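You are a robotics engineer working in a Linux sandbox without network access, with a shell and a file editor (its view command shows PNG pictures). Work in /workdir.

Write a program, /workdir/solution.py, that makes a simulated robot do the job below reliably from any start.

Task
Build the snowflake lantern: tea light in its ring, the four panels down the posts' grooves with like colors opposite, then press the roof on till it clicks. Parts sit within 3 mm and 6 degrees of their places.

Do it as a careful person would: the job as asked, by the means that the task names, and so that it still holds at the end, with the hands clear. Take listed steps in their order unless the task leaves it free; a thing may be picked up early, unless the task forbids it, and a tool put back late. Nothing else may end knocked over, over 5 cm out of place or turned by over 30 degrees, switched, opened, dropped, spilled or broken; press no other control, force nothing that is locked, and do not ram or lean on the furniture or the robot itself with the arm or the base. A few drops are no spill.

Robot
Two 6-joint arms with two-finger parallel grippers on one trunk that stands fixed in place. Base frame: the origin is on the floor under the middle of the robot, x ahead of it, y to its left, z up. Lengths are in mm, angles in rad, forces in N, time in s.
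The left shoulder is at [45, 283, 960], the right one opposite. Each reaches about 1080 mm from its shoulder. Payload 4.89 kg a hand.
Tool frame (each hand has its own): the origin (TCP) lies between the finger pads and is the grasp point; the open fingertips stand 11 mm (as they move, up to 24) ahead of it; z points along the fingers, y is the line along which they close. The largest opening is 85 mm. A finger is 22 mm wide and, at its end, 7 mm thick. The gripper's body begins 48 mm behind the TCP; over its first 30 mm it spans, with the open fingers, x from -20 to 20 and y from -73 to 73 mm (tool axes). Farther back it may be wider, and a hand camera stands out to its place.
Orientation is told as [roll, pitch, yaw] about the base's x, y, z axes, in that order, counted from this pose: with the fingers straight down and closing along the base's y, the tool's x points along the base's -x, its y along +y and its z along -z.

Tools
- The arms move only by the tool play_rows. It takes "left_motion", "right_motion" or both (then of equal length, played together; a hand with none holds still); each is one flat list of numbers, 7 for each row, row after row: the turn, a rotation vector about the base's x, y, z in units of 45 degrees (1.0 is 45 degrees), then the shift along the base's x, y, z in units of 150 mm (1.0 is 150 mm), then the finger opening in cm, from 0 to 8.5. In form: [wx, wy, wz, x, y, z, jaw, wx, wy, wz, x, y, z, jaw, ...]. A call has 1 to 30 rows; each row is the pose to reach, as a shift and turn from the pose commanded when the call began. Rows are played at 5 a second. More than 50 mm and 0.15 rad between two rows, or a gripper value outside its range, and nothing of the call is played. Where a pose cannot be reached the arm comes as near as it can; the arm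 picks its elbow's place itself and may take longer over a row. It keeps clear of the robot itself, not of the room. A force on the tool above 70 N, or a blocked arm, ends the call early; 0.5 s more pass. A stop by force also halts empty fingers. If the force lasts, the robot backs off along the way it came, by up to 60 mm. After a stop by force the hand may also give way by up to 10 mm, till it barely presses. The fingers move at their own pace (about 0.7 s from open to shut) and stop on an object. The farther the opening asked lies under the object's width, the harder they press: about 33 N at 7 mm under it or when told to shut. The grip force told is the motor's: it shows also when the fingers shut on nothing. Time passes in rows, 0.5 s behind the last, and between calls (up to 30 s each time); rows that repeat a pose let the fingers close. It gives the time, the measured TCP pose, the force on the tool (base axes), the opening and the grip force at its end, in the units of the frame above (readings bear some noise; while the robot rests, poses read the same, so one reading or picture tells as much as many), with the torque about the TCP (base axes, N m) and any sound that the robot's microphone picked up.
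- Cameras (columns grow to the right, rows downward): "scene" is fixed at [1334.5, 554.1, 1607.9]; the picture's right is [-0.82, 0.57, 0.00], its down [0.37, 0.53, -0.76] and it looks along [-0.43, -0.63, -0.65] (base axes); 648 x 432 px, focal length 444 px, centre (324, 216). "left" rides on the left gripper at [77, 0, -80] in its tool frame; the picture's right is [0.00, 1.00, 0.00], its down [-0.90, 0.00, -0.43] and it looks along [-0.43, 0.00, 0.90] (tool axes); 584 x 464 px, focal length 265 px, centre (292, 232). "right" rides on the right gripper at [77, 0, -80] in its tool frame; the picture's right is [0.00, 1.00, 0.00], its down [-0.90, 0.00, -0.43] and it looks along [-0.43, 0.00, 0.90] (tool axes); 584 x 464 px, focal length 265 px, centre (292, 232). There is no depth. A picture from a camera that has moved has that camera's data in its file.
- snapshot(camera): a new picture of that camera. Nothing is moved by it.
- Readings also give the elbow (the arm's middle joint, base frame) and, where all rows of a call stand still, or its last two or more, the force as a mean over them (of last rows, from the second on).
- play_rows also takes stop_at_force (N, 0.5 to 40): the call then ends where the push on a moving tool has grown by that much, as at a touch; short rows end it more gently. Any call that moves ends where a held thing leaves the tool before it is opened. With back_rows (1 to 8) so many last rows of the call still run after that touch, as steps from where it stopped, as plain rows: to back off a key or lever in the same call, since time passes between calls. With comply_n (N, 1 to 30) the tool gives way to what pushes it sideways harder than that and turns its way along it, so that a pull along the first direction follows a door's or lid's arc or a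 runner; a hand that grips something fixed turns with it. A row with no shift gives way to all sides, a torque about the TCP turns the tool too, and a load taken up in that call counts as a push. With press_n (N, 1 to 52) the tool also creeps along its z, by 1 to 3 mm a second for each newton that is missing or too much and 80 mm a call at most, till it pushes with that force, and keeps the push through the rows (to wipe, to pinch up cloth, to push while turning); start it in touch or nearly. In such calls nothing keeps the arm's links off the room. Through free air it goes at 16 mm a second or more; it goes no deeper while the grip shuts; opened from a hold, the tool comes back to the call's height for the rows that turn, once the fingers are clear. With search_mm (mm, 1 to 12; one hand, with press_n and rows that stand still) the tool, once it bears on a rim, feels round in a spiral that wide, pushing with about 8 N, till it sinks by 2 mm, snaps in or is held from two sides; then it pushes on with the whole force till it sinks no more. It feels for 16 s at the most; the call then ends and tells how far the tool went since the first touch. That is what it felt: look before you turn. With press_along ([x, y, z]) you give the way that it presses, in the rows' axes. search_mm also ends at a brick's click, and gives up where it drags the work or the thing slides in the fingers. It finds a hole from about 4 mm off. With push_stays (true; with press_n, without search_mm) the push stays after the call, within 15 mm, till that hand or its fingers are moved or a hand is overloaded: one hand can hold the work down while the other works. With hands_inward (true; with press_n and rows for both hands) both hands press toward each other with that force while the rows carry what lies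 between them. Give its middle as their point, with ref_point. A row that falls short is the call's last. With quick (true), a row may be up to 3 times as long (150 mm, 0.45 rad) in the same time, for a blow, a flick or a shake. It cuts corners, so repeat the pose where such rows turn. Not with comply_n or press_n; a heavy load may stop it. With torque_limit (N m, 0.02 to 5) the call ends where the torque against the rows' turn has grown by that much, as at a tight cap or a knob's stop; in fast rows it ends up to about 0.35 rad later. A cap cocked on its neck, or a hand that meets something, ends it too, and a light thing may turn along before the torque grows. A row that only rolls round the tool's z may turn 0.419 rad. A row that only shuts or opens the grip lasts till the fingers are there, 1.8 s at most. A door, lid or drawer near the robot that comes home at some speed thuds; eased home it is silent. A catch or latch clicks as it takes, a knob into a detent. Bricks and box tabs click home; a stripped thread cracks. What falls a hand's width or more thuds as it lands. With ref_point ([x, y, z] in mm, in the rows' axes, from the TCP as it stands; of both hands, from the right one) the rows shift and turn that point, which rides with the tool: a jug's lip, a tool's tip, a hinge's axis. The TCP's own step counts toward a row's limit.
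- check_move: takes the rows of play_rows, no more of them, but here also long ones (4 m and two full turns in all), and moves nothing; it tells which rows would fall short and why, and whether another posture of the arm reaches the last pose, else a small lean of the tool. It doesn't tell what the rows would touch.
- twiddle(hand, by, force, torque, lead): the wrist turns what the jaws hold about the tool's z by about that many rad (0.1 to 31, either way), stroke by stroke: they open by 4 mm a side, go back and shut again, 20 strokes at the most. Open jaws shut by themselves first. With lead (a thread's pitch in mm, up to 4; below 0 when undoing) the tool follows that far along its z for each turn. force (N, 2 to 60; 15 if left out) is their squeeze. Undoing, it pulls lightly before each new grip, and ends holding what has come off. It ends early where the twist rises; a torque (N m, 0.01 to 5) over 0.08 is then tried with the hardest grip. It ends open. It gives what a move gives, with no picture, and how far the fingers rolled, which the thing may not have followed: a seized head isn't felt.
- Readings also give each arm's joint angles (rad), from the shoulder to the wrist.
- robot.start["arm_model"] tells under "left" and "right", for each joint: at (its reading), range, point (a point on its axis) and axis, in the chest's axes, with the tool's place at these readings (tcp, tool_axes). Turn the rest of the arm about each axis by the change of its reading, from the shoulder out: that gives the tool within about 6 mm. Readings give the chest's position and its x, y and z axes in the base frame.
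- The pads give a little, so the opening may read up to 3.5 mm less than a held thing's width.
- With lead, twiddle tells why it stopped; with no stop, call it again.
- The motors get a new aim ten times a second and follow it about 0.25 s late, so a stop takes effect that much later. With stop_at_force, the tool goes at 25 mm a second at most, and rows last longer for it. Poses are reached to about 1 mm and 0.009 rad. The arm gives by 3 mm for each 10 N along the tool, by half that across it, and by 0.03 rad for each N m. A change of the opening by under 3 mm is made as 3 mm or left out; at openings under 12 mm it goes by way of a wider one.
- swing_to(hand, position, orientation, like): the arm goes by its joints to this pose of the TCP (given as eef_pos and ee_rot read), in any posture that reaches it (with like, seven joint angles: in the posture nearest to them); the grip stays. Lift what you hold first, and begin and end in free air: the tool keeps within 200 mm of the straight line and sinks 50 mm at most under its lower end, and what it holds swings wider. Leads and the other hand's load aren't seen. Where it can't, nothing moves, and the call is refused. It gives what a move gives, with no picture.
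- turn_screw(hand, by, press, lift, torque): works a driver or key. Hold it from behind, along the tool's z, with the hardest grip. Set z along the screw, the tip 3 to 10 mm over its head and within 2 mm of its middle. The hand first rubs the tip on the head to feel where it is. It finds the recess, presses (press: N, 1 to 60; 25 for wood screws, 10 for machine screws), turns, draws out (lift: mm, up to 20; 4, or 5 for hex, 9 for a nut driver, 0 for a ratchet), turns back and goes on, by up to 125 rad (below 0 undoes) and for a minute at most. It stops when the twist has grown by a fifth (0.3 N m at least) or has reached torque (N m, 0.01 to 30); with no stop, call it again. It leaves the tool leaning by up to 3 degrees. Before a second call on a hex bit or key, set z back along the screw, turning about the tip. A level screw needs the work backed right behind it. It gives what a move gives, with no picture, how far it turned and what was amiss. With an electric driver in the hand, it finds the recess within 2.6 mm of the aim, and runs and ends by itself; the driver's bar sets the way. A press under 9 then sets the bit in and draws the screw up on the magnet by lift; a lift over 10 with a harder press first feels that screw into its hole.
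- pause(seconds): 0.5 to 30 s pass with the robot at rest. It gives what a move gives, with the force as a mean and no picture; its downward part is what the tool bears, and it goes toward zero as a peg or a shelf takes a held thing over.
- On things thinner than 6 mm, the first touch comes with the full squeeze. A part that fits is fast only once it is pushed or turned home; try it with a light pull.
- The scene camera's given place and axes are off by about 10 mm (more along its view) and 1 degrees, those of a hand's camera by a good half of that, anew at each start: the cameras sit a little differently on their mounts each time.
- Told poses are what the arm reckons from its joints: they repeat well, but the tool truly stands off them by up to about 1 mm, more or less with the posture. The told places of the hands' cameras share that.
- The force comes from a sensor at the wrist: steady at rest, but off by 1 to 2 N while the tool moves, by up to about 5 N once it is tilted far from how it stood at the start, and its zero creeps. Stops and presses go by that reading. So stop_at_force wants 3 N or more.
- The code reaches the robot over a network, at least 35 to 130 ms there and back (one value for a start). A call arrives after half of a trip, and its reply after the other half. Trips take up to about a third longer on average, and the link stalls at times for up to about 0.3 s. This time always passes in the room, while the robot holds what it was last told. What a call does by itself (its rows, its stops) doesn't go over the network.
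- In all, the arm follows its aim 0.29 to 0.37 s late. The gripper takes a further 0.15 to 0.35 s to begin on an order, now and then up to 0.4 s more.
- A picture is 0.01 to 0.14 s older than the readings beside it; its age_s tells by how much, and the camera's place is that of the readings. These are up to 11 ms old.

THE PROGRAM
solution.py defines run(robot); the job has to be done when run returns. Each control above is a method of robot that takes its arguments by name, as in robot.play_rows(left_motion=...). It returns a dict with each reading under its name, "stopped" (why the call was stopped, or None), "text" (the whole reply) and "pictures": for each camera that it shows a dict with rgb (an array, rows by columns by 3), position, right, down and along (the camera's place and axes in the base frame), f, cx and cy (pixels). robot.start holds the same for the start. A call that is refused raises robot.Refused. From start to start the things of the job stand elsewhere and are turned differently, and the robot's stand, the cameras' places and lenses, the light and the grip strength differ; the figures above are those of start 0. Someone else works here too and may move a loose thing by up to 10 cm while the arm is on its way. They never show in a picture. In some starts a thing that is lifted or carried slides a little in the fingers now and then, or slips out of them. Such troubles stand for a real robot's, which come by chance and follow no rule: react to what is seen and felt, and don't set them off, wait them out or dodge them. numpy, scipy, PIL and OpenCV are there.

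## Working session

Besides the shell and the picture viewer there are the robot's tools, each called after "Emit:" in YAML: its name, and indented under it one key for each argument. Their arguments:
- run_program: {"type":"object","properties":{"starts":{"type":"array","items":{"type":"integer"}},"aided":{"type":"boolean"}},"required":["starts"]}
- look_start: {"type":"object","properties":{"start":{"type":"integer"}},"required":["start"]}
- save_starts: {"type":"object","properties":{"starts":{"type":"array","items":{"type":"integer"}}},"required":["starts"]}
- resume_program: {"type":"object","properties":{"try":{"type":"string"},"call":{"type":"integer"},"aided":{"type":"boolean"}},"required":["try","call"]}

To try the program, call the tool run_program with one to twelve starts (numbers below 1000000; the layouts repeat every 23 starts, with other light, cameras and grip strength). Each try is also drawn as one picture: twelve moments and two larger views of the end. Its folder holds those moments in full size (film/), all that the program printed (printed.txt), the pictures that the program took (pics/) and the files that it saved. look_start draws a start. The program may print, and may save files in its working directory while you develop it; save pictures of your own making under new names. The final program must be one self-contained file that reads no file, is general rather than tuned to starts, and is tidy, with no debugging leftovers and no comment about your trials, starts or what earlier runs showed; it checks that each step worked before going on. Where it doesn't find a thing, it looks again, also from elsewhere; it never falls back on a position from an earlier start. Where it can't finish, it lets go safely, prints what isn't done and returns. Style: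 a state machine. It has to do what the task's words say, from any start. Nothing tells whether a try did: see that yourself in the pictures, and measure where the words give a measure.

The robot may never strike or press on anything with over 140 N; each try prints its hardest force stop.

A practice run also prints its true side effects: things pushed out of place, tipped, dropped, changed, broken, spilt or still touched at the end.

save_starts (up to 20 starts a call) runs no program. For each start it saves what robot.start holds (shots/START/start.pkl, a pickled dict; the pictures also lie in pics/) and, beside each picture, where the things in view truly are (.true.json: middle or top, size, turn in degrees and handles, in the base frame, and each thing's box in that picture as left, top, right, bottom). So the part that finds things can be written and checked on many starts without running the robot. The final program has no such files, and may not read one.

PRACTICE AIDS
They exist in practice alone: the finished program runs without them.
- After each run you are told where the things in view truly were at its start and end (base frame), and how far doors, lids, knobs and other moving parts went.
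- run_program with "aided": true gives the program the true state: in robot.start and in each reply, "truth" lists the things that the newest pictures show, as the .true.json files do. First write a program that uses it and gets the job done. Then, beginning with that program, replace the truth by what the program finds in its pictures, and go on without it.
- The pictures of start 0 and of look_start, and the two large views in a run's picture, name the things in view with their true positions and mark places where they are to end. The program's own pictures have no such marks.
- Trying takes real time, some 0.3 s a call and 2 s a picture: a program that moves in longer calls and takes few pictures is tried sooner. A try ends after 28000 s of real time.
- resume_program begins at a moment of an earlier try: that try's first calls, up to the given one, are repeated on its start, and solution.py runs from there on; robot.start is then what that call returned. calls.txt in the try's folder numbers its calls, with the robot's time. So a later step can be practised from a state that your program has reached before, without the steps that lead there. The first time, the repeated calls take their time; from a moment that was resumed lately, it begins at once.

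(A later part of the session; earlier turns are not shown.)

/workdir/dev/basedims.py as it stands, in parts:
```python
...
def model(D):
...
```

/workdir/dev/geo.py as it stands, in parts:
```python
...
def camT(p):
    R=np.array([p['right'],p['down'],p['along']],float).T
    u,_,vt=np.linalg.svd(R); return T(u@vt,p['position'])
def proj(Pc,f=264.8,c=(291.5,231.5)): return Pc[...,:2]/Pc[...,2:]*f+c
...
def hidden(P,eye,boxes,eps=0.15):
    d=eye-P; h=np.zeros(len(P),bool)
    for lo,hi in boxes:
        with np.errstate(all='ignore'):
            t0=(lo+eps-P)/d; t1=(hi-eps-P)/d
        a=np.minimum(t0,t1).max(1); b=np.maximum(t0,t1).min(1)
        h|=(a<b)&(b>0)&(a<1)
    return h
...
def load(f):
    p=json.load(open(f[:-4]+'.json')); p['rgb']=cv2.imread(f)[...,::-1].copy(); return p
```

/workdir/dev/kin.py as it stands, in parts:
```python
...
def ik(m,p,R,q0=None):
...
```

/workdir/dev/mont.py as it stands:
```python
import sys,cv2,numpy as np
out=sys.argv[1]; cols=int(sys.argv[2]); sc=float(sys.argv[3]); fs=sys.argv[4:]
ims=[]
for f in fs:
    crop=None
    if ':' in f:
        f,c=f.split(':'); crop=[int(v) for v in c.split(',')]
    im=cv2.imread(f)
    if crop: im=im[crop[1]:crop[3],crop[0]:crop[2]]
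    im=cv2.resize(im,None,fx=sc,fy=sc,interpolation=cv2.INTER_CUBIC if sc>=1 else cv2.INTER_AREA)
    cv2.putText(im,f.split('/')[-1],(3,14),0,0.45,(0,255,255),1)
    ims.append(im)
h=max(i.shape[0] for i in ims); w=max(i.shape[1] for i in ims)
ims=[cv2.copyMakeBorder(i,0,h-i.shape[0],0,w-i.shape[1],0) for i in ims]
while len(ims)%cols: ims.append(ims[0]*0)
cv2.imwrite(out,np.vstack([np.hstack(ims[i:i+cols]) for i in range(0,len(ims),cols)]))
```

View /workdir/v/a.png

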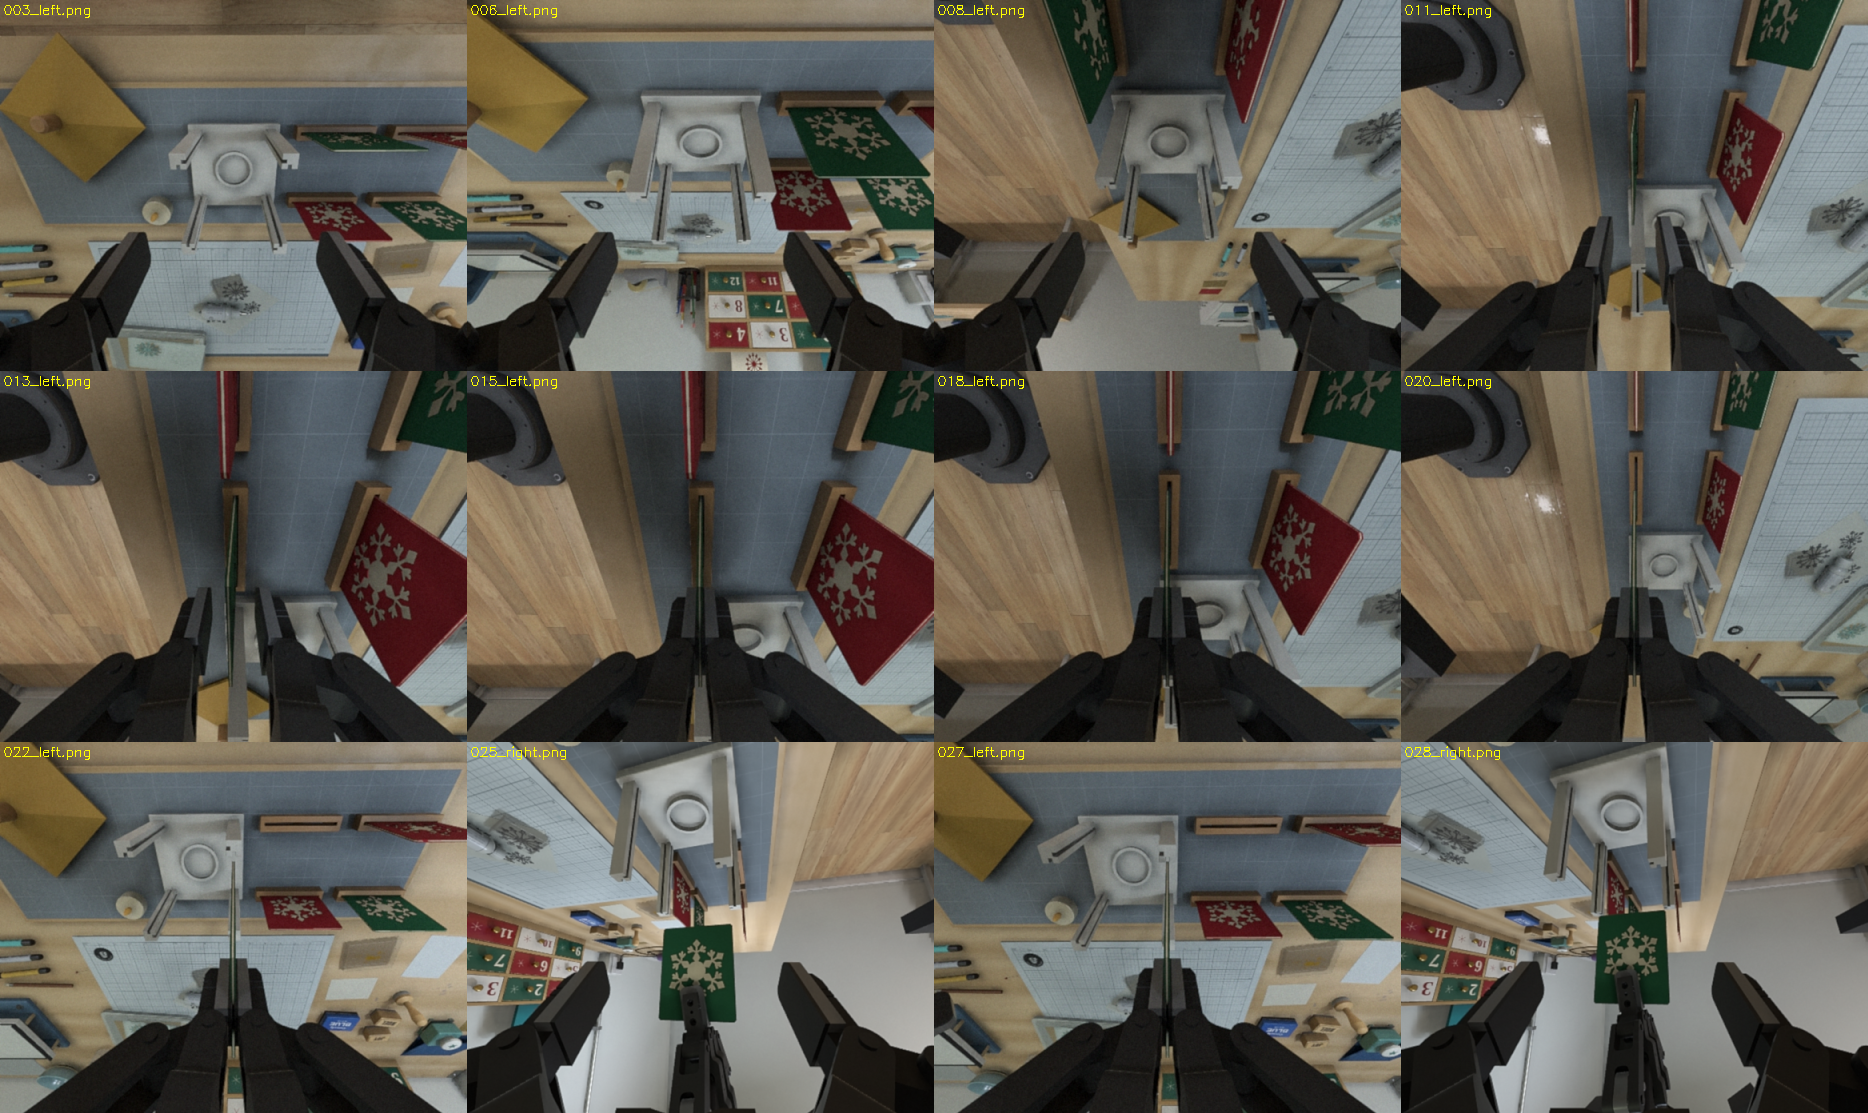

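```bash
cd /workdir; P=runs/006_start17/pics; python3 dev/mont.py v/a.png 5 3.2 $P/027_left.png:240,80,340,400 $P/039_left.png:240,80,340,400 $P/020_left.png:240,80,340,400 $P/028_right.png:230,110,350,340 $P/040_right.png:230,110,350,340
```

```text
(no output)
```

View /workdir/v/a.png

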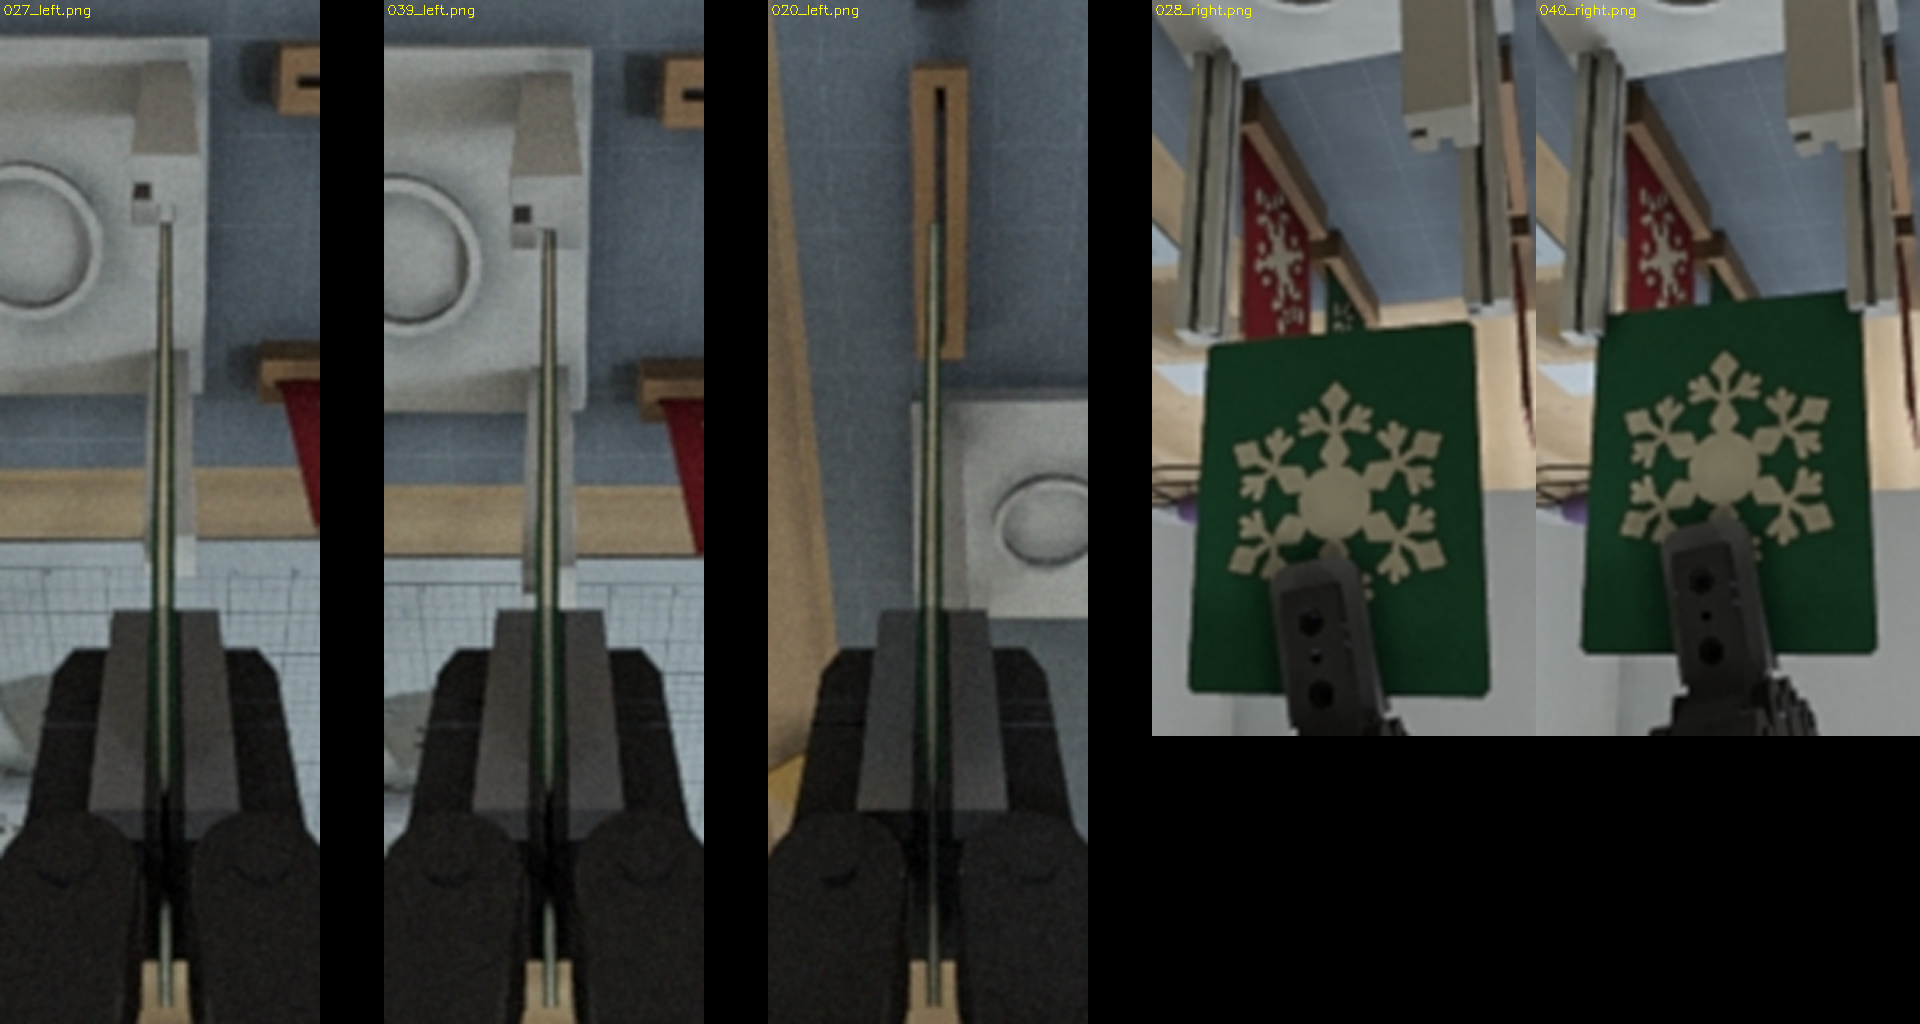

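```bash
cd /workdir; mkdir -p src; cat > src/a_geometry.py <<'EOF'
"""Builds the snowflake lantern: tea light, four panels, roof.

Every part is known by its shape. Its pose comes from fitting the shape's
edges to the pictures of the hand cameras. While one hand holds a part over its
place, the other hand looks on, so that part and lantern are measured together.
Lengths are in mm, angles in degrees, poses are 4 x 4 matrices.
"""
import itertools
from collections import namedtuple
from functools import cached_property, lru_cache

import cv2
import numpy as np
from numpy.linalg import inv, norm
from scipy.optimize import least_squares
from scipy.spatial import ConvexHull
from scipy.spatial.transform import Rotation

# ---------------------------------------------------------------- poses

X, Y, Z = np.eye(3)


def shift(*offset):
    matrix = np.eye(4)
    matrix[:3, 3] = np.ravel(offset)
    return matrix


def rotation(vector):
    """The turn by a rotation vector in degrees."""
    matrix = np.eye(4)
    matrix[:3, :3] = cv2.Rodrigues(np.radians(np.asarray(vector, float)))[0]
    return matrix


def twist(six):
    return shift(six[:3]) @ rotation(six[3:])


def untwist(pose):
    return np.r_[pose[:3, 3], Rotation.from_matrix(pose[:3, :3]).as_rotvec(degrees=True)]


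def carry(pose, points):
    return np.asarray(points, float) @ pose[:3, :3].T + pose[:3, 3]


def placed(pose, position):
    """The orientation of pose at another position."""
    return shift(position - pose[:3, 3]) @ pose


def unit(vector):
    return vector / np.maximum(norm(vector, axis=-1, keepdims=True), 1e-9)


def angle(a, b):
    return np.degrees(np.arctan2(norm(np.cross(a, b)), np.dot(a, b)))


def swing(a, b):
    """The shortest turn from direction a to direction b, as a rotation vector."""
    return unit(np.cross(a, b)) * angle(a, b)


def gap(a, b):
    """Distance and angle between two poses."""
    six = untwist(inv(a) @ b)
    return norm(six[:3]), norm(six[3:])


def heading(vector):
    return np.degrees(np.arctan2(vector[1], vector[0]))


def span(limit, step):
    count = int(limit / step)
    return np.arange(-count, count + 1) * float(step)


# ---------------------------------------------------------------- shapes

FINGERS_DOWN = rotation(180 * Y)


def box(x0, x1, y0, y1, z0, z1):
    return np.array(list(itertools.product((x0, x1), (y0, y1), (z0, z1))), float)


def circle(radius, z, count):
    turn = np.arange(count) * 2 * np.pi / count
    return np.c_[radius * np.cos(turn), radius * np.sin(turn), np.full(count, float(z))]


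def cylinder(radius, z0, z1):
    return np.vstack([circle(radius, z0, 12), circle(radius, z1, 12)])


def square(half, z):
    return np.array([(half, half, z), (-half, half, z), (-half, -half, z), (half, -half, z)], float)


def line(a, b, count):
    """Samples of a straight edge: rows of point and direction."""
    a, b = np.asarray(a, float), np.asarray(b, float)
    share = ((np.arange(count) + 0.5) / count - 0.5) * max(0.2, 1 - 2 / norm(b - a)) + 0.5
    return np.c_[a + share[:, None] * (b - a), np.tile(unit(b - a), (count, 1))]


def outline(corners, count):
    return np.vstack([line(a, b, count) for a, b in zip(corners, np.roll(corners, -1, 0))])


def rim(radius, z, count):
    points = circle(radius, z, count)
    return np.c_[points, unit(np.cross(Z, points))]


class Shape:
    """Convex solids, the edges that pictures show of them, and round flanks."""

    def __init__(self, solids, edges=(), flanks=()):
        self.solids = solids
        self.edges = np.vstack([np.empty((0, 6)), *edges])
        self.flanks = flanks
        faces = [np.unique(ConvexHull(solid).equations.round(5), axis=0) for solid in solids]
        self.planes = np.vstack(faces)
        self.firsts = np.cumsum([0] + [len(face) for face in faces[:-1]])
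        self.corners = np.vstack(solids)

    def features(self, eye):
        """The edge samples for a camera at eye, and whether they are bright stripes."""
        samples = [self.edges]
        for (r0, z0), (r1, z1), count in self.flanks:
            slope = (r1 - r0) / (z1 - z0)
            cosine = (r0 + slope * (eye[2] - z0)) / max(norm(eye[:2]), 1e-6)
            for side in (1, -1) if abs(cosine) < 0.95 else ():
                turn = np.arctan2(eye[1], eye[0]) + side * np.arccos(cosine)
                out = np.array([np.cos(turn), np.sin(turn), 0])
                samples.append(line(r0 * out + z0 * Z, r1 * out + z1 * Z, count))
        return np.vstack(samples), False

    def hides(self, points, eye, grow):
        """Which points are hidden from the eye by the solids, grown by so much."""
        depth = points @ self.planes[:, :3].T + self.planes[:, 3] - grow
        rate = (eye - points) @ self.planes[:, :3].T + 1e-12
        cross = -depth / rate
        enter = np.maximum.reduceat(np.where(rate < 0, cross, 0), self.firsts, axis=1)
        leave = np.minimum.reduceat(np.where(rate > 0, cross, 1), self.firsts, axis=1)
        return (np.maximum(enter, 0) < np.minimum(leave, 1)).any(1)

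    def distance(self, points):
        """For each point, a lower bound of its distance from the solids."""
        depth = points @ self.planes[:, :3].T + self.planes[:, 3]
        return np.maximum.reduceat(depth, self.firsts, axis=1).min(1)

    @cached_property
    def skin(self):
        """Points all over the surface, for clearance checks."""
        points = []
        for solid in self.solids:
            for a, b, c in solid[ConvexHull(solid).simplices]:
                count = int(max(norm(a - b), norm(b - c), norm(c - a)) / 4) + 1
                i, j = np.triu_indices(count + 1)
                points.append(a + np.outer(i, b - c) / count + np.outer(j, c - a) / count)
        points = np.vstack(points)
        keep = np.unique(np.floor(points / 6), axis=0, return_index=True)[1]
        return np.vstack([points[keep], self.corners])


# The lantern's frame has its origin under the middle of its base, on the board.
FLOOR, POST_TOP, POST_REACH = 9.0, 104.7, 107.0
GROOVE_LINE, RING_RADIUS, RING_TOP = 41.0, 19.05, 15.7
BOARD_HALF, BOARD_THICKNESS = np.array([95.0, 280.0]), 9.0
RACKS = [np.array([x, y, 0.0]) for y in (114, 222) for x in (-44, 44)]
RACK_TOP = 16.0
PANEL_HALF, PANEL_HEIGHT = 38.0, 94.0
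LIGHT_RADIUS, LIGHT_BODY, LIGHT_HEIGHT = 18.0, 17.0, 35.0
ROOF_HALF, ROOF_SEAT, KNOB_RADIUS, KNOB_FOOT, KNOB_TOP = 56.0, 100.0, 8.0, 38.0, 57.0


def base_shape():
    inner, outer, lip, cheek, deep = 35.1, 46.95, 39.6, 42.4, 38.5
    section = np.array([(inner, inner), (lip, inner), (lip, deep), (cheek, deep), (cheek, inner),
                        (outer, inner), (outer, outer), (inner, outer), (inner, cheek),
                        (deep, cheek), (deep, lip), (inner, lip)])
    solids = [box(-52, 52, -52, 52, 0, FLOOR)]
    edges = [outline(square(52, FLOOR), 20), rim(RING_RADIUS, RING_TOP, 32), rim(22.25, RING_TOP, 32)]
    for signs in itertools.product((1, -1), repeat=2):
        corners = section * signs
        for i, corner in enumerate(corners):
            edges.append(line([*corner, POST_TOP], [*corners[(i + 1) % 12], POST_TOP], 5 if i in (5, 6) else 1))
            if i in (0, 1, 4, 5, 6, 7, 8, 11):
                edges.append(line([*corner, FLOOR], [*corner, POST_TOP], 10))
        for part in ((inner, lip, inner, lip), (deep, outer, deep, outer),
                     (cheek, outer, inner, outer), (inner, outer, cheek, outer)):
            solids.append(box(*part, 0, POST_TOP) * [*signs, 1])
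    return Shape(solids, edges)


def board_shape():
    (a, b), low = BOARD_HALF, -BOARD_THICKNESS
    racks = [box(-7, 7, -45, 45, 0, RACK_TOP) + rack for rack in RACKS]
    return Shape([box(-a, a, -b, b, low, 0), box(-170, 900, -900, 900, low - 30, low), *racks])


def light_shape():
    flame = [(2.6, 18.0), (3.9, 23.0), (0.8, LIGHT_HEIGHT - 0.5)]
    return Shape([cylinder(LIGHT_RADIUS, 0, LIGHT_BODY), np.vstack([circle(*ring, 6) for ring in flame])],
                 [rim(LIGHT_RADIUS, LIGHT_BODY, 48), rim(LIGHT_RADIUS, 0, 40)],
                 [((LIGHT_RADIUS, 0), (LIGHT_RADIUS, LIGHT_BODY), 5), ((3.7, 25.0), flame[2], 5)])


def roof_shape():
    eave, peak = square(ROOF_HALF, 8.0), square(7.0, KNOB_FOOT)
    return Shape([np.vstack([square(ROOF_HALF, 5.0), eave, peak]), box(-50, 50, -50, 50, 0, 5.5),
                  cylinder(KNOB_RADIUS, KNOB_FOOT - 1, KNOB_TOP)],
                 [outline(eave, 20), outline(square(50, 0), 10), *[line(a, b, 8) for a, b in zip(eave, peak)]],
                 [((KNOB_RADIUS, KNOB_FOOT), (KNOB_RADIUS, KNOB_TOP - 2), 6)])


class PanelShape(Shape):
    """A sheet in the x-z plane, standing on its origin. Its rim shows a pale core."""

    RIM = np.array([(-PANEL_HALF, 0, 0), (PANEL_HALF, 0, 0),
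                    (PANEL_HALF, 0, PANEL_HEIGHT), (-PANEL_HALF, 0, PANEL_HEIGHT)])

    def __init__(self):
        super().__init__([box(-PANEL_HALF, PANEL_HALF, -1, 1, 0, PANEL_HEIGHT)], [outline(self.RIM, 24)])

    def features(self, eye):
        samples = self.edges.copy()
        sight = unit(eye - samples[:, :3])
        facing = (np.cross(samples[:, 3:], -Y) * sight).sum(1)
        if abs(unit(eye - PANEL_HEIGHT / 2 * Z)[1]) < 0.17:
            return samples[facing > 0.15], True
        samples[:, 1] = np.sign(eye[1]) * np.where(facing > 0, 0.4, 1.0)
        return samples, False


def fingertips(opening):
    """How far the fingertips stand ahead of the TCP."""
    return 24 - 13 * (opening / 85) ** 2


@lru_cache(maxsize=None)
def hand_shape(opening, with_camera=True):
    tip, pad = fingertips(opening), opening / 2
    finger = [box(-11, 11, pad, pad + 7, tip - 38, tip), box(-10, 10, pad + 6, pad + 14, tip - 42, tip - 6),
              np.vstack([box(-14, 14, pad, pad + 16, tip - 40, tip - 37),
                         box(-15, 15, pad, pad + 34, tip - 52, tip - 46),
                         box(-20, 20, 3, 66 + 0.08 * opening, -82, -66)])]
    solids = finger + [solid * [1, -1, 1] for solid in finger]
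    solids += [box(-20, 20, -42, 42, -105, -48), cylinder(43, -290, -100), box(-57, -30, -19, 19, -128, -82)]
    return Shape(solids + [box(35, 100, -16, 16, -125, -80)] * with_camera)


BASE, BOARD, LIGHT, ROOF, PANEL = base_shape(), board_shape(), light_shape(), roof_shape(), PanelShape()


class Body:
    """A shape at a pose."""

    def __init__(self, shape, pose):
        self.shape, self.pose = shape, pose

    def hides(self, points, eye, grow):
        local = inv(self.pose)
        return self.shape.hides(carry(local, points), carry(local, eye), grow)

    def distance(self, points):
        return self.shape.distance(carry(inv(self.pose), points))


def clearance(shape, pose, obstacles, enough=15.0):
    """How near the shape at this pose comes to the obstacles, up to enough."""
    points = carry(pose, shape.skin)
    least = enough
    for body in obstacles:
        local, corners = carry(inv(body.pose), points), body.shape.corners
        near = local[((local > corners.min(0) - least) & (local < corners.max(0) + least)).all(1)]
        if len(near):
            least = min(least, body.shape.distance(near).min())
    return least

EOF
cat > src/b_fit.py <<'EOF'

# ---------------------------------------------------------------- fitting shapes to pictures

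Fit = namedtuple("Fit", "support count")


class View:
    """A picture, its camera's pose, and the hands that stand in its way."""

    def __init__(self, picture, mount=np.eye(4), hands=()):
        axes = np.array([picture["right"], picture["down"], picture["along"]], float).T
        self.told = shift(picture["position"])
        self.told[:3, :3] = Rotation.from_matrix(axes).as_matrix()
        self.pose = self.told @ mount
        self.focal = picture["f"]
        self.centre = np.array([picture["cx"], picture["cy"]]) - 0.5
        rgb = np.asarray(picture["rgb"], np.float32)
        self.rgb = rgb * np.float32(170 / max(np.percentile(rgb, 90), 20))
        self.size = np.array(rgb.shape[1::-1])
        self.hands = hands

    @property
    def eye(self):
        return self.pose[:3, 3]

    def project(self, points):
        local = (points - self.eye) @ self.pose[:3, :3]
        return local[..., :2] / np.maximum(local[..., 2:], 1e-3) * self.focal + self.centre

    def ray(self, pixel):
        return unit(self.pose[:3, :3] @ np.r_[(np.asarray(pixel) - self.centre) / self.focal, 1])

    def inside(self, pixels):
        return ((pixels > 4) & (pixels < self.size - 5)).all(-1)

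    def sees(self, points, scene, body=None):
        """Which points lie in the picture and are not hidden."""
        seen = self.inside(self.project(points))
        blockers = [(hand, 1.5) for hand in self.hands]
        blockers += [(other, -0.3 if other is body or other.shape is BOARD else 0.5) for other in scene]
        for blocker, grow in blockers:
            if seen.any():
                seen[seen] = ~blocker.hides(points[seen], self.eye, grow)
        return seen

    def read(self, image, pixels):
        """An image of this view's size at whole pixels."""
        at = np.clip(np.rint(pixels), 0, self.size - 1).astype(int)
        return image[at[..., 1], at[..., 0]]

    def features(self, body, scene):
        """The body's edge samples in sight: points, pixels, normals in the picture, stripe or not."""
        samples, stripe = body.shape.features(carry(inv(body.pose), self.eye))
        points, along = carry(body.pose, samples[:, :3]), samples[:, 3:] @ body.pose[:3, :3].T
        seen = self.sees(points, [body] + [other for other in scene if other is not body], body)
        seen &= norm(np.cross(unit(points - self.eye), along), axis=1) > 0.12
        points, pixels = points[seen], self.project(points[seen])
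        along = unit(self.project(points + 0.1 * along[seen]) - pixels)
        return points, pixels, along[:, ::-1] * [-1, 1], stripe

    @cached_property
    def contrast(self):
        """How clear an edge is at each pixel, for eight directions of its normal."""
        smooth = cv2.GaussianBlur(self.rgb, (0, 0), 1.0)
        dx, dy = cv2.Sobel(smooth, -1, 1, 0) / 8, cv2.Sobel(smooth, -1, 0, 1) / 8
        across = np.dstack([norm(dx * np.cos(turn) + dy * np.sin(turn), axis=2)
                            for turn in np.arange(8, dtype=np.float32) * np.float32(np.pi / 8)])
        clear = np.maximum(across - np.roll(across, 4, axis=2), 0)
        return clear / (clear + 10)

    @cached_property
    def tint(self):
        """Redness against green, yellowness against blue, and brightness, all as logarithms."""
        red, green, blue = np.log(cv2.GaussianBlur(self.rgb, (0, 0), 0.8) + 8).transpose(2, 0, 1)
        return np.dstack([red - green, green - blue, green])

    def find_edges(self, pixels, normals, reach, stripe):
        """How far along each normal the picture's edge or stripe lies, and how clear it is."""
        steps = span(reach + 2, 0.5)
        profile = 0
        for aside in (-1, 0, 1):
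            at = (pixels + aside * normals[:, ::-1] * [-1, 1])[:, None] + steps[:, None] * normals[:, None]
            profile += cv2.remap(self.rgb, at.astype(np.float32), None, cv2.INTER_CUBIC,
                                 borderMode=cv2.BORDER_REPLICATE) / 3
        if stripe:
            pale = profile.min(2)
            signal = np.maximum(pale[:, 3:-3] - (pale[:, :-6] + pale[:, 6:]) / 2, 0)
            signal *= pale[:, 3:-3] > np.maximum(pale[:, :-6], pale[:, 6:]) - 0.5 * signal
            steps = steps[3:-3]
        else:
            signal = norm(profile[:, 2:] - profile[:, :-2], axis=2)
            steps = steps[1:-1]
        middle = signal[:, 1:-1]
        peaks = (middle >= signal[:, :-2]) & (middle > signal[:, 2:]) & (middle > 7)
        merit = peaks * np.sqrt(middle) * np.exp(-0.5 * (steps[1:-1] / reach) ** 2)
        rows, best = np.arange(len(pixels)), merit.argmax(1) + 1
        before, peak, after = (signal[rows, best + k] for k in (-1, 0, 1))
        offset = steps[best] + 0.25 * (before - after) / np.minimum(before - 2 * peak + after, -1e-6)
        return offset, peak * (merit.max(1) > 0)

    def agreement(self, body, scene):
        """The share of the body's edge samples that the picture confirms, and their number."""
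        _, pixels, normals, stripe = self.features(body, scene)
        if not len(pixels):
            return Fit(0.0, 0)
        offset, strength = self.find_edges(pixels, normals, 1.5, stripe)
        return Fit(float(np.mean((np.abs(offset) < 0.8) & (strength > 0))), len(pixels))


def agreement(body, views, scene):
    fits = [view.agreement(body, scene) for view in views]
    count = sum(fit.count for fit in fits)
    return Fit(sum(fit.support * fit.count for fit in fits) / max(count, 1), count)


def edge_scores(body, views, scene, moves):
    """For each small move of the body in the room, how well its edges then lie on the pictures'."""
    total, count = np.zeros(len(moves)), 0
    for view in views:
        points, _, normals, _ = view.features(body, scene)
        every = max(1, len(points) // 150)
        points, normals = points[::every], normals[::every]
        direction = np.rint(np.arctan2(normals[:, 1], normals[:, 0]) * 8 / np.pi).astype(int) % 8
        pixels = view.project(points @ moves[:, :3, :3].transpose(0, 2, 1) + moves[:, None, :3, 3])
        at = np.clip(np.rint(pixels), 0, view.size - 1).astype(int)
        total += (view.contrast[at[..., 1], at[..., 0], direction] * view.inside(pixels)).sum(1)
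        count += len(points)
    return total / max(count, 1)


def search(body, views, scene, *ranges, pivot=(0, 0, 0)):
    """Moves the body to the best of a grid of shifts and turns (six ranges) in its own frame."""
    frame = body.pose @ shift(pivot)
    grid = np.array(list(itertools.product(*ranges)), float)
    moves = np.tile(np.eye(4), (len(grid), 1, 1))
    moves[:, :3, :3] = Rotation.from_rotvec(grid[:, 3:], degrees=True).as_matrix()
    moves[:, :3, 3] = grid[:, :3]
    moves = frame @ moves @ inv(frame)
    scores = np.concatenate([edge_scores(body, views, scene, moves[i:i + 4000])
                             for i in range(0, len(moves), 4000)])
    body.pose = moves[scores.argmax()] @ body.pose
    return scores.max()


def adjust(bodies, views, scene, doubts, reaches=(4, 3, 2.5, 2, 1.5, 1.5)):
    """Fits poses to the edges of the bodies in the views.

    doubts names the bodies and views that may move, each with six standard
    deviations in its own frame. Returns the covariance of them all.
    """
    free = list(doubts)
    starts = [thing.pose for thing in free]
    prior = np.diag(np.concatenate([np.asarray(doubts[thing], float) ** -2 for thing in free]))
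    normal = prior
    for reach in reaches:
        rows, misses, weights = [np.empty((0, len(prior)))], [[]], [[]]
        for view, body in itertools.product(views, bodies):
            points, pixels, normals, stripe = view.features(body, scene)
            if not len(points):
                continue
            offset, strength = view.find_edges(pixels, normals, reach, stripe)
            local = (points - view.eye) @ view.pose[:3, :3]
            slope = np.c_[normals, -(normals * local[:, :2]).sum(1) / local[:, 2]] * view.focal / local[:, 2:]
            slope = slope @ view.pose[:3, :3].T
            row = np.zeros((len(points), len(prior)))
            for thing, sign in ((body, 1), (view, -1)):
                if thing in doubts:
                    axes, i = thing.pose[:3, :3], 6 * free.index(thing)
                    lever = np.radians(np.cross(points - thing.pose[:3, 3], slope))
                    row[:, i:i + 6] = sign * np.c_[slope @ axes, lever @ axes]
            rows.append(row)
            misses.append(offset)
            weights.append(strength / (strength + 15))
        rows, misses, weights = np.vstack(rows), np.concatenate(misses), np.concatenate(weights)
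        drift = np.concatenate([untwist(inv(start) @ thing.pose) for start, thing in zip(starts, free)])
        step = np.zeros(len(prior))
        for _ in range(5):
            weighted = rows.T * weights / (1 + ((misses - rows @ step) / (0.3 * reach)) ** 2) / 0.6 ** 2
            normal = weighted @ rows + prior
            step = np.linalg.solve(normal, weighted @ misses - prior @ drift)
        for i, thing in enumerate(free):
            thing.pose = thing.pose @ twist(step[6 * i:6 * i + 6])
    return inv(normal)


def doubt(mm, degrees):
    return [mm] * 3 + [degrees] * 3

EOF
cat > src/d_arm.py <<'EOF'

# ---------------------------------------------------------------- arms

CAMERA = np.array([77.0, 0.0, -80.0])
CLEAR_SIGHT = unit(np.array([-0.22, 0.0, 1.0]))


def tool_pose(position, yaw, lean):
    """Fingers down and turned by yaw, then leaned so that they point away from the camera's side."""
    return shift(position) @ rotation(yaw * Z) @ rotation(-lean * Y) @ FINGERS_DOWN


def looking_at(target, yaw, lean, distance):
    """The tool pose whose camera has the target in the part of its picture that the fingers leave free."""
    return tool_pose(target, yaw, lean) @ shift(-CAMERA - distance * CLEAR_SIGHT)


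def between(a, b, share):
    """A pose on the way from a to b. The wrist never winds through the backward direction."""
    parts = []
    for pose in (a, b):
        tilt = swing(-Z, pose[:3, 2])
        parts.append(np.r_[pose[:3, 3], tilt, heading(-(rotation(-tilt) @ pose)[:3, 0])])
    mix = parts[0] + share * (parts[1] - parts[0])
    return shift(mix[:3]) @ rotation(mix[3:6]) @ rotation(mix[6] * Z) @ FINGERS_DOWN


def way(a, b, step=40.0):
    """The poses from a to b, at most one row apart."""
    halves = [between(a, b, k / 8) for k in range(9)]
    turn = max(gap(p, q)[1] for p, q in zip(halves, halves[1:])) * 8
    count = int(max(gap(a, b)[0] / step, turn / 7.5)) + 1
    return [between(a, b, k / count) for k in range(1, count + 1)]


class Reach:
    """What an arm can reach with its elbow up, from the robot's arm model."""

    def __init__(self, model, chest):
        points, axes = np.array(model["point"]) + chest, np.array(model["axis"])
        self.foot = points[0]
        self.offset = (points[5] - points[0]) @ axes[1]
        self.hand = (np.array(model["tcp"]) + chest - points[5]) @ model["tool_axes"][2]
        self.wrist = abs((points[6] - points[5]) @ axes[5])
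        self.length = sum(norm(np.cross(points[j] - points[i], axes[1])) for i, j in ((1, 3), (3, 4)))

    def spare(self, pose):
        """The length that the arm has to spare at this pose; below 0 it is out of reach."""
        centre = pose[:3, 3] - self.hand * pose[:3, 2] - self.foot
        if norm(centre[:2]) < 250:
            return -100.0
        bearing = np.arctan2(centre[1], centre[0]) - np.arcsin(self.offset / norm(centre[:2]))
        across = np.array([-np.sin(bearing), np.cos(bearing), 0])
        out = np.cross(pose[:3, 2], across)
        if norm(out) < 0.45 or angle(unit(out), -pose[:3, 0]) > 150:
            return -100.0
        return self.length - norm(np.cross(centre - self.wrist * unit(out), across))


class Arm:
    """One arm with its hand and camera. Moves start from the measured pose."""

    def __init__(self, rig, name, side):
        self.rig, self.name, self.side = rig, name, side
        self.reach = Reach(rig.robot.start["arm_model"][name], np.array(rig.reading["chest position"]))
        self.mount = np.eye(4)
        self.jaw = 85.0
        self.home = tool_pose(self.reach.foot + [420, -60 * side, 170], 0, 0)

    @property
    def pose(self):
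        turn = Rotation.from_euler("xyz", self.rig.reading[self.name + "_ee_rot"]).as_rotvec(degrees=True)
        return shift(self.rig.reading[self.name + "_eef_pos"]) @ rotation(turn) @ FINGERS_DOWN

    @property
    def opening(self):
        return self.rig.reading[self.name + "_grip_width"]

    @property
    def force(self):
        return np.array(self.rig.reading[self.name + "_force"])

    def hand(self, with_camera=True):
        return Body(hand_shape(round(self.opening), with_camera), self.pose)

    def rows(self, poses):
        """The poses as rows that start from where the tool is."""
        start, rows = self.pose, []
        for pose in poses:
            turn = untwist(pose @ inv(start))[3:]
            rows += [*(turn / 45), *((pose[:3, 3] - start[:3, 3]) / 150), self.jaw / 10]
        return [float(value) for value in rows]

    def play(self, poses, **options):
        """Plays the poses and tells why they ended early, if they did."""
        for first in range(0, len(poses), 30):
            motion = {self.name + "_motion": self.rows(poses[first:first + 30])}
            self.rig.reading = self.rig.robot.play_rows(**motion, **options)
            if self.rig.reading["stopped"]:
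                return self.rig.reading["stopped"]
        return None

    def move(self, *goals, step=40.0, **options):
        poses, last = [], self.pose
        for goal in goals:
            poses += way(last, goal, step)
            last = goal
        return self.play(poses, **options)

    def slide(self, offset, step=40.0, **options):
        return self.move(shift(offset) @ self.pose, step=step, **options)

    def set_jaw(self, opening):
        self.jaw = opening
        self.play([self.pose])

    def look(self):
        picture = self.rig.robot.snapshot(camera=self.name)["pictures"][self.name]
        return View(picture, self.mount, [arm.hand(arm is not self) for arm in self.rig.arms])


class Rig:
    """The robot with its latest reading."""

    def __init__(self, robot):
        self.robot, self.reading = robot, robot.start
        self.arms = [Arm(self, "left", 1), Arm(self, "right", -1)]

    def other(self, arm):
        return self.arms[arm is self.arms[0]]

EOF
cat > dev/rec.py <<'EOF'


# ---- development recorder
import pickle as _pk
class _Rec:
    def __init__(s, robot):
        s._r=robot; s.start=robot.start; s.Refused=robot.Refused; s.log=[('start',{},robot.start)]
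    def __getattr__(s,n):
        f=getattr(s._r,n)
        def call(**kw):
            try: r=f(**kw)
            except s.Refused as e:
                s.log.append((n,kw,('refused',str(e)))); print('  REFUSED',n,e); raise
            s.log.append((n,kw,r))
            if r.get('stopped') or r.get('heard'): print('   [call %d t=%s] %s | %s'%(len(s.log)-1,r.get('t'),r.get('stopped'),r.get('heard')))
            return r
        return call
_run=run
def run(robot):
    rec=_Rec(robot)
    try: _run(rec)
    finally:
        log=[]
        for n,kw,r in rec.log:
            if isinstance(r,dict):
                r=dict(r); r['pictures']={c:{**p,'rgb':cv2.imencode('.png',np.asarray(p['rgb']))[1]} for c,p in (r.get('pictures') or {}).items()}
            log.append((n,kw,r))
        _pk.dump(log,open('log.pkl','wb'))
EOF
cat > dev/collect.py <<'EOF'

def run(robot):
    rig=Rig(robot)
    for arm in rig.arms:
        arm.move(tool_pose([680,170*arm.side,1130],0,15)); 
    for arm in rig.arms: arm.look()
    tr={t['name']:t for t in robot.snapshot(camera='scene')['truth']}
    ps=[t['centre'] for t in robot.start['truth'] if 'panel' in t['name'] and 'lantern' in t['name']]
    B=np.mean(ps,0)-[0,168,0]
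    for arm in rig.arms: arm.move(arm.home)
    for arm in rig.arms:
        c=[looking_at(B,yaw,lean,230) for yaw in span(90,15) for lean in range(0,51,10)]
        c=[p for p in c if arm.reach.spare(p)>12 and (p[1,3]-B[1])*arm.side>-80]
        ch=[tool_pose(B,0,15)]
        for k in range(3):
            ch.append(max(c,key=lambda p:min(gap(p,q)[1] for q in ch)))
        for p in sorted(ch[1:],key=lambda p:p[1,3]):
            arm.move(p); print(arm.name,np.round(gap(arm.pose,p),2),round(arm.reach.spare(p)),rig.reading[arm.name+'_joint angles']); arm.look()
        arm.move(arm.home)
EOF
cat src/a_geometry.py src/b_fit.py src/d_arm.py dev/collect.py dev/rec.py > solution.py
python3 - <<'EOF'
import sys,pickle,time; sys.path.insert(0,'dev')
t=time.time()
import solution as S, numpy as np
print(time.time()-t)
from kin import ik
s=pickle.load(open('shots/0/start.pkl','rb'))
for a in ('left','right'):
    r=S.Reach(s['arm_model'][a],np.array(s['chest position'])); print(vars(r))
    for p in [S.tool_pose([826,0,1010],0,0),S.tool_pose([879,0,996],-90 if a=='left' else 90,25),S.tool_pose([700,100,996],30,35)]:
        q,e=ik(s['arm_model'][a],p[:3,3],p[:3,:3]); print(r.spare(p),q.round(2),round(e,2), 817.2-np.sqrt(425**2+392.2**2+2*425*392.2*np.cos(q[3])))
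print(len(S.hand_shape(40).skin))
EOF
```

```text
0.6929244995117188
{'foot': array([ 60.1, 420. , 960.1]), 'offset': np.float64(-133.97576), 'hand': np.float64(242.0612), 'wrist': np.float64(100.07199), 'length': np.float64(817.0602170173951)}
0.021765031081827146 [0.35 1.19 0.   0.03 1.22 1.57 0.35] 0.23 0.1242873085463998
10.346355217788187 [ 0.22  1.11  0.    0.32  1.53  1.15 -1.33] 0.0 10.19454700898359
239.89031268778479 [0.44 0.48 0.   1.57 2.43 2.06 0.86] 0.0 239.72197616281574
{'foot': array([  60.1, -420. ,  960.1]), 'offset': np.float64(133.98377000000002), 'hand': np.float64(242.01289), 'wrist': np.float64(99.99520000000007), 'length': np.float64(817.0471723252275)}
-0.04457835899108886 [0.35 1.19 0.   0.03 1.22 1.57 0.35] 0.28 0.1242873085463998
10.265688309682673 [ 0.22  1.11  0.    0.32  1.53  1.15 -1.33] 0.0 10.115281623300007
198.50388455429095 [ 0.52  0.6   0.    1.42  2.64  1.57 -0.  ] 0.0 198.36141994010336
4312
```

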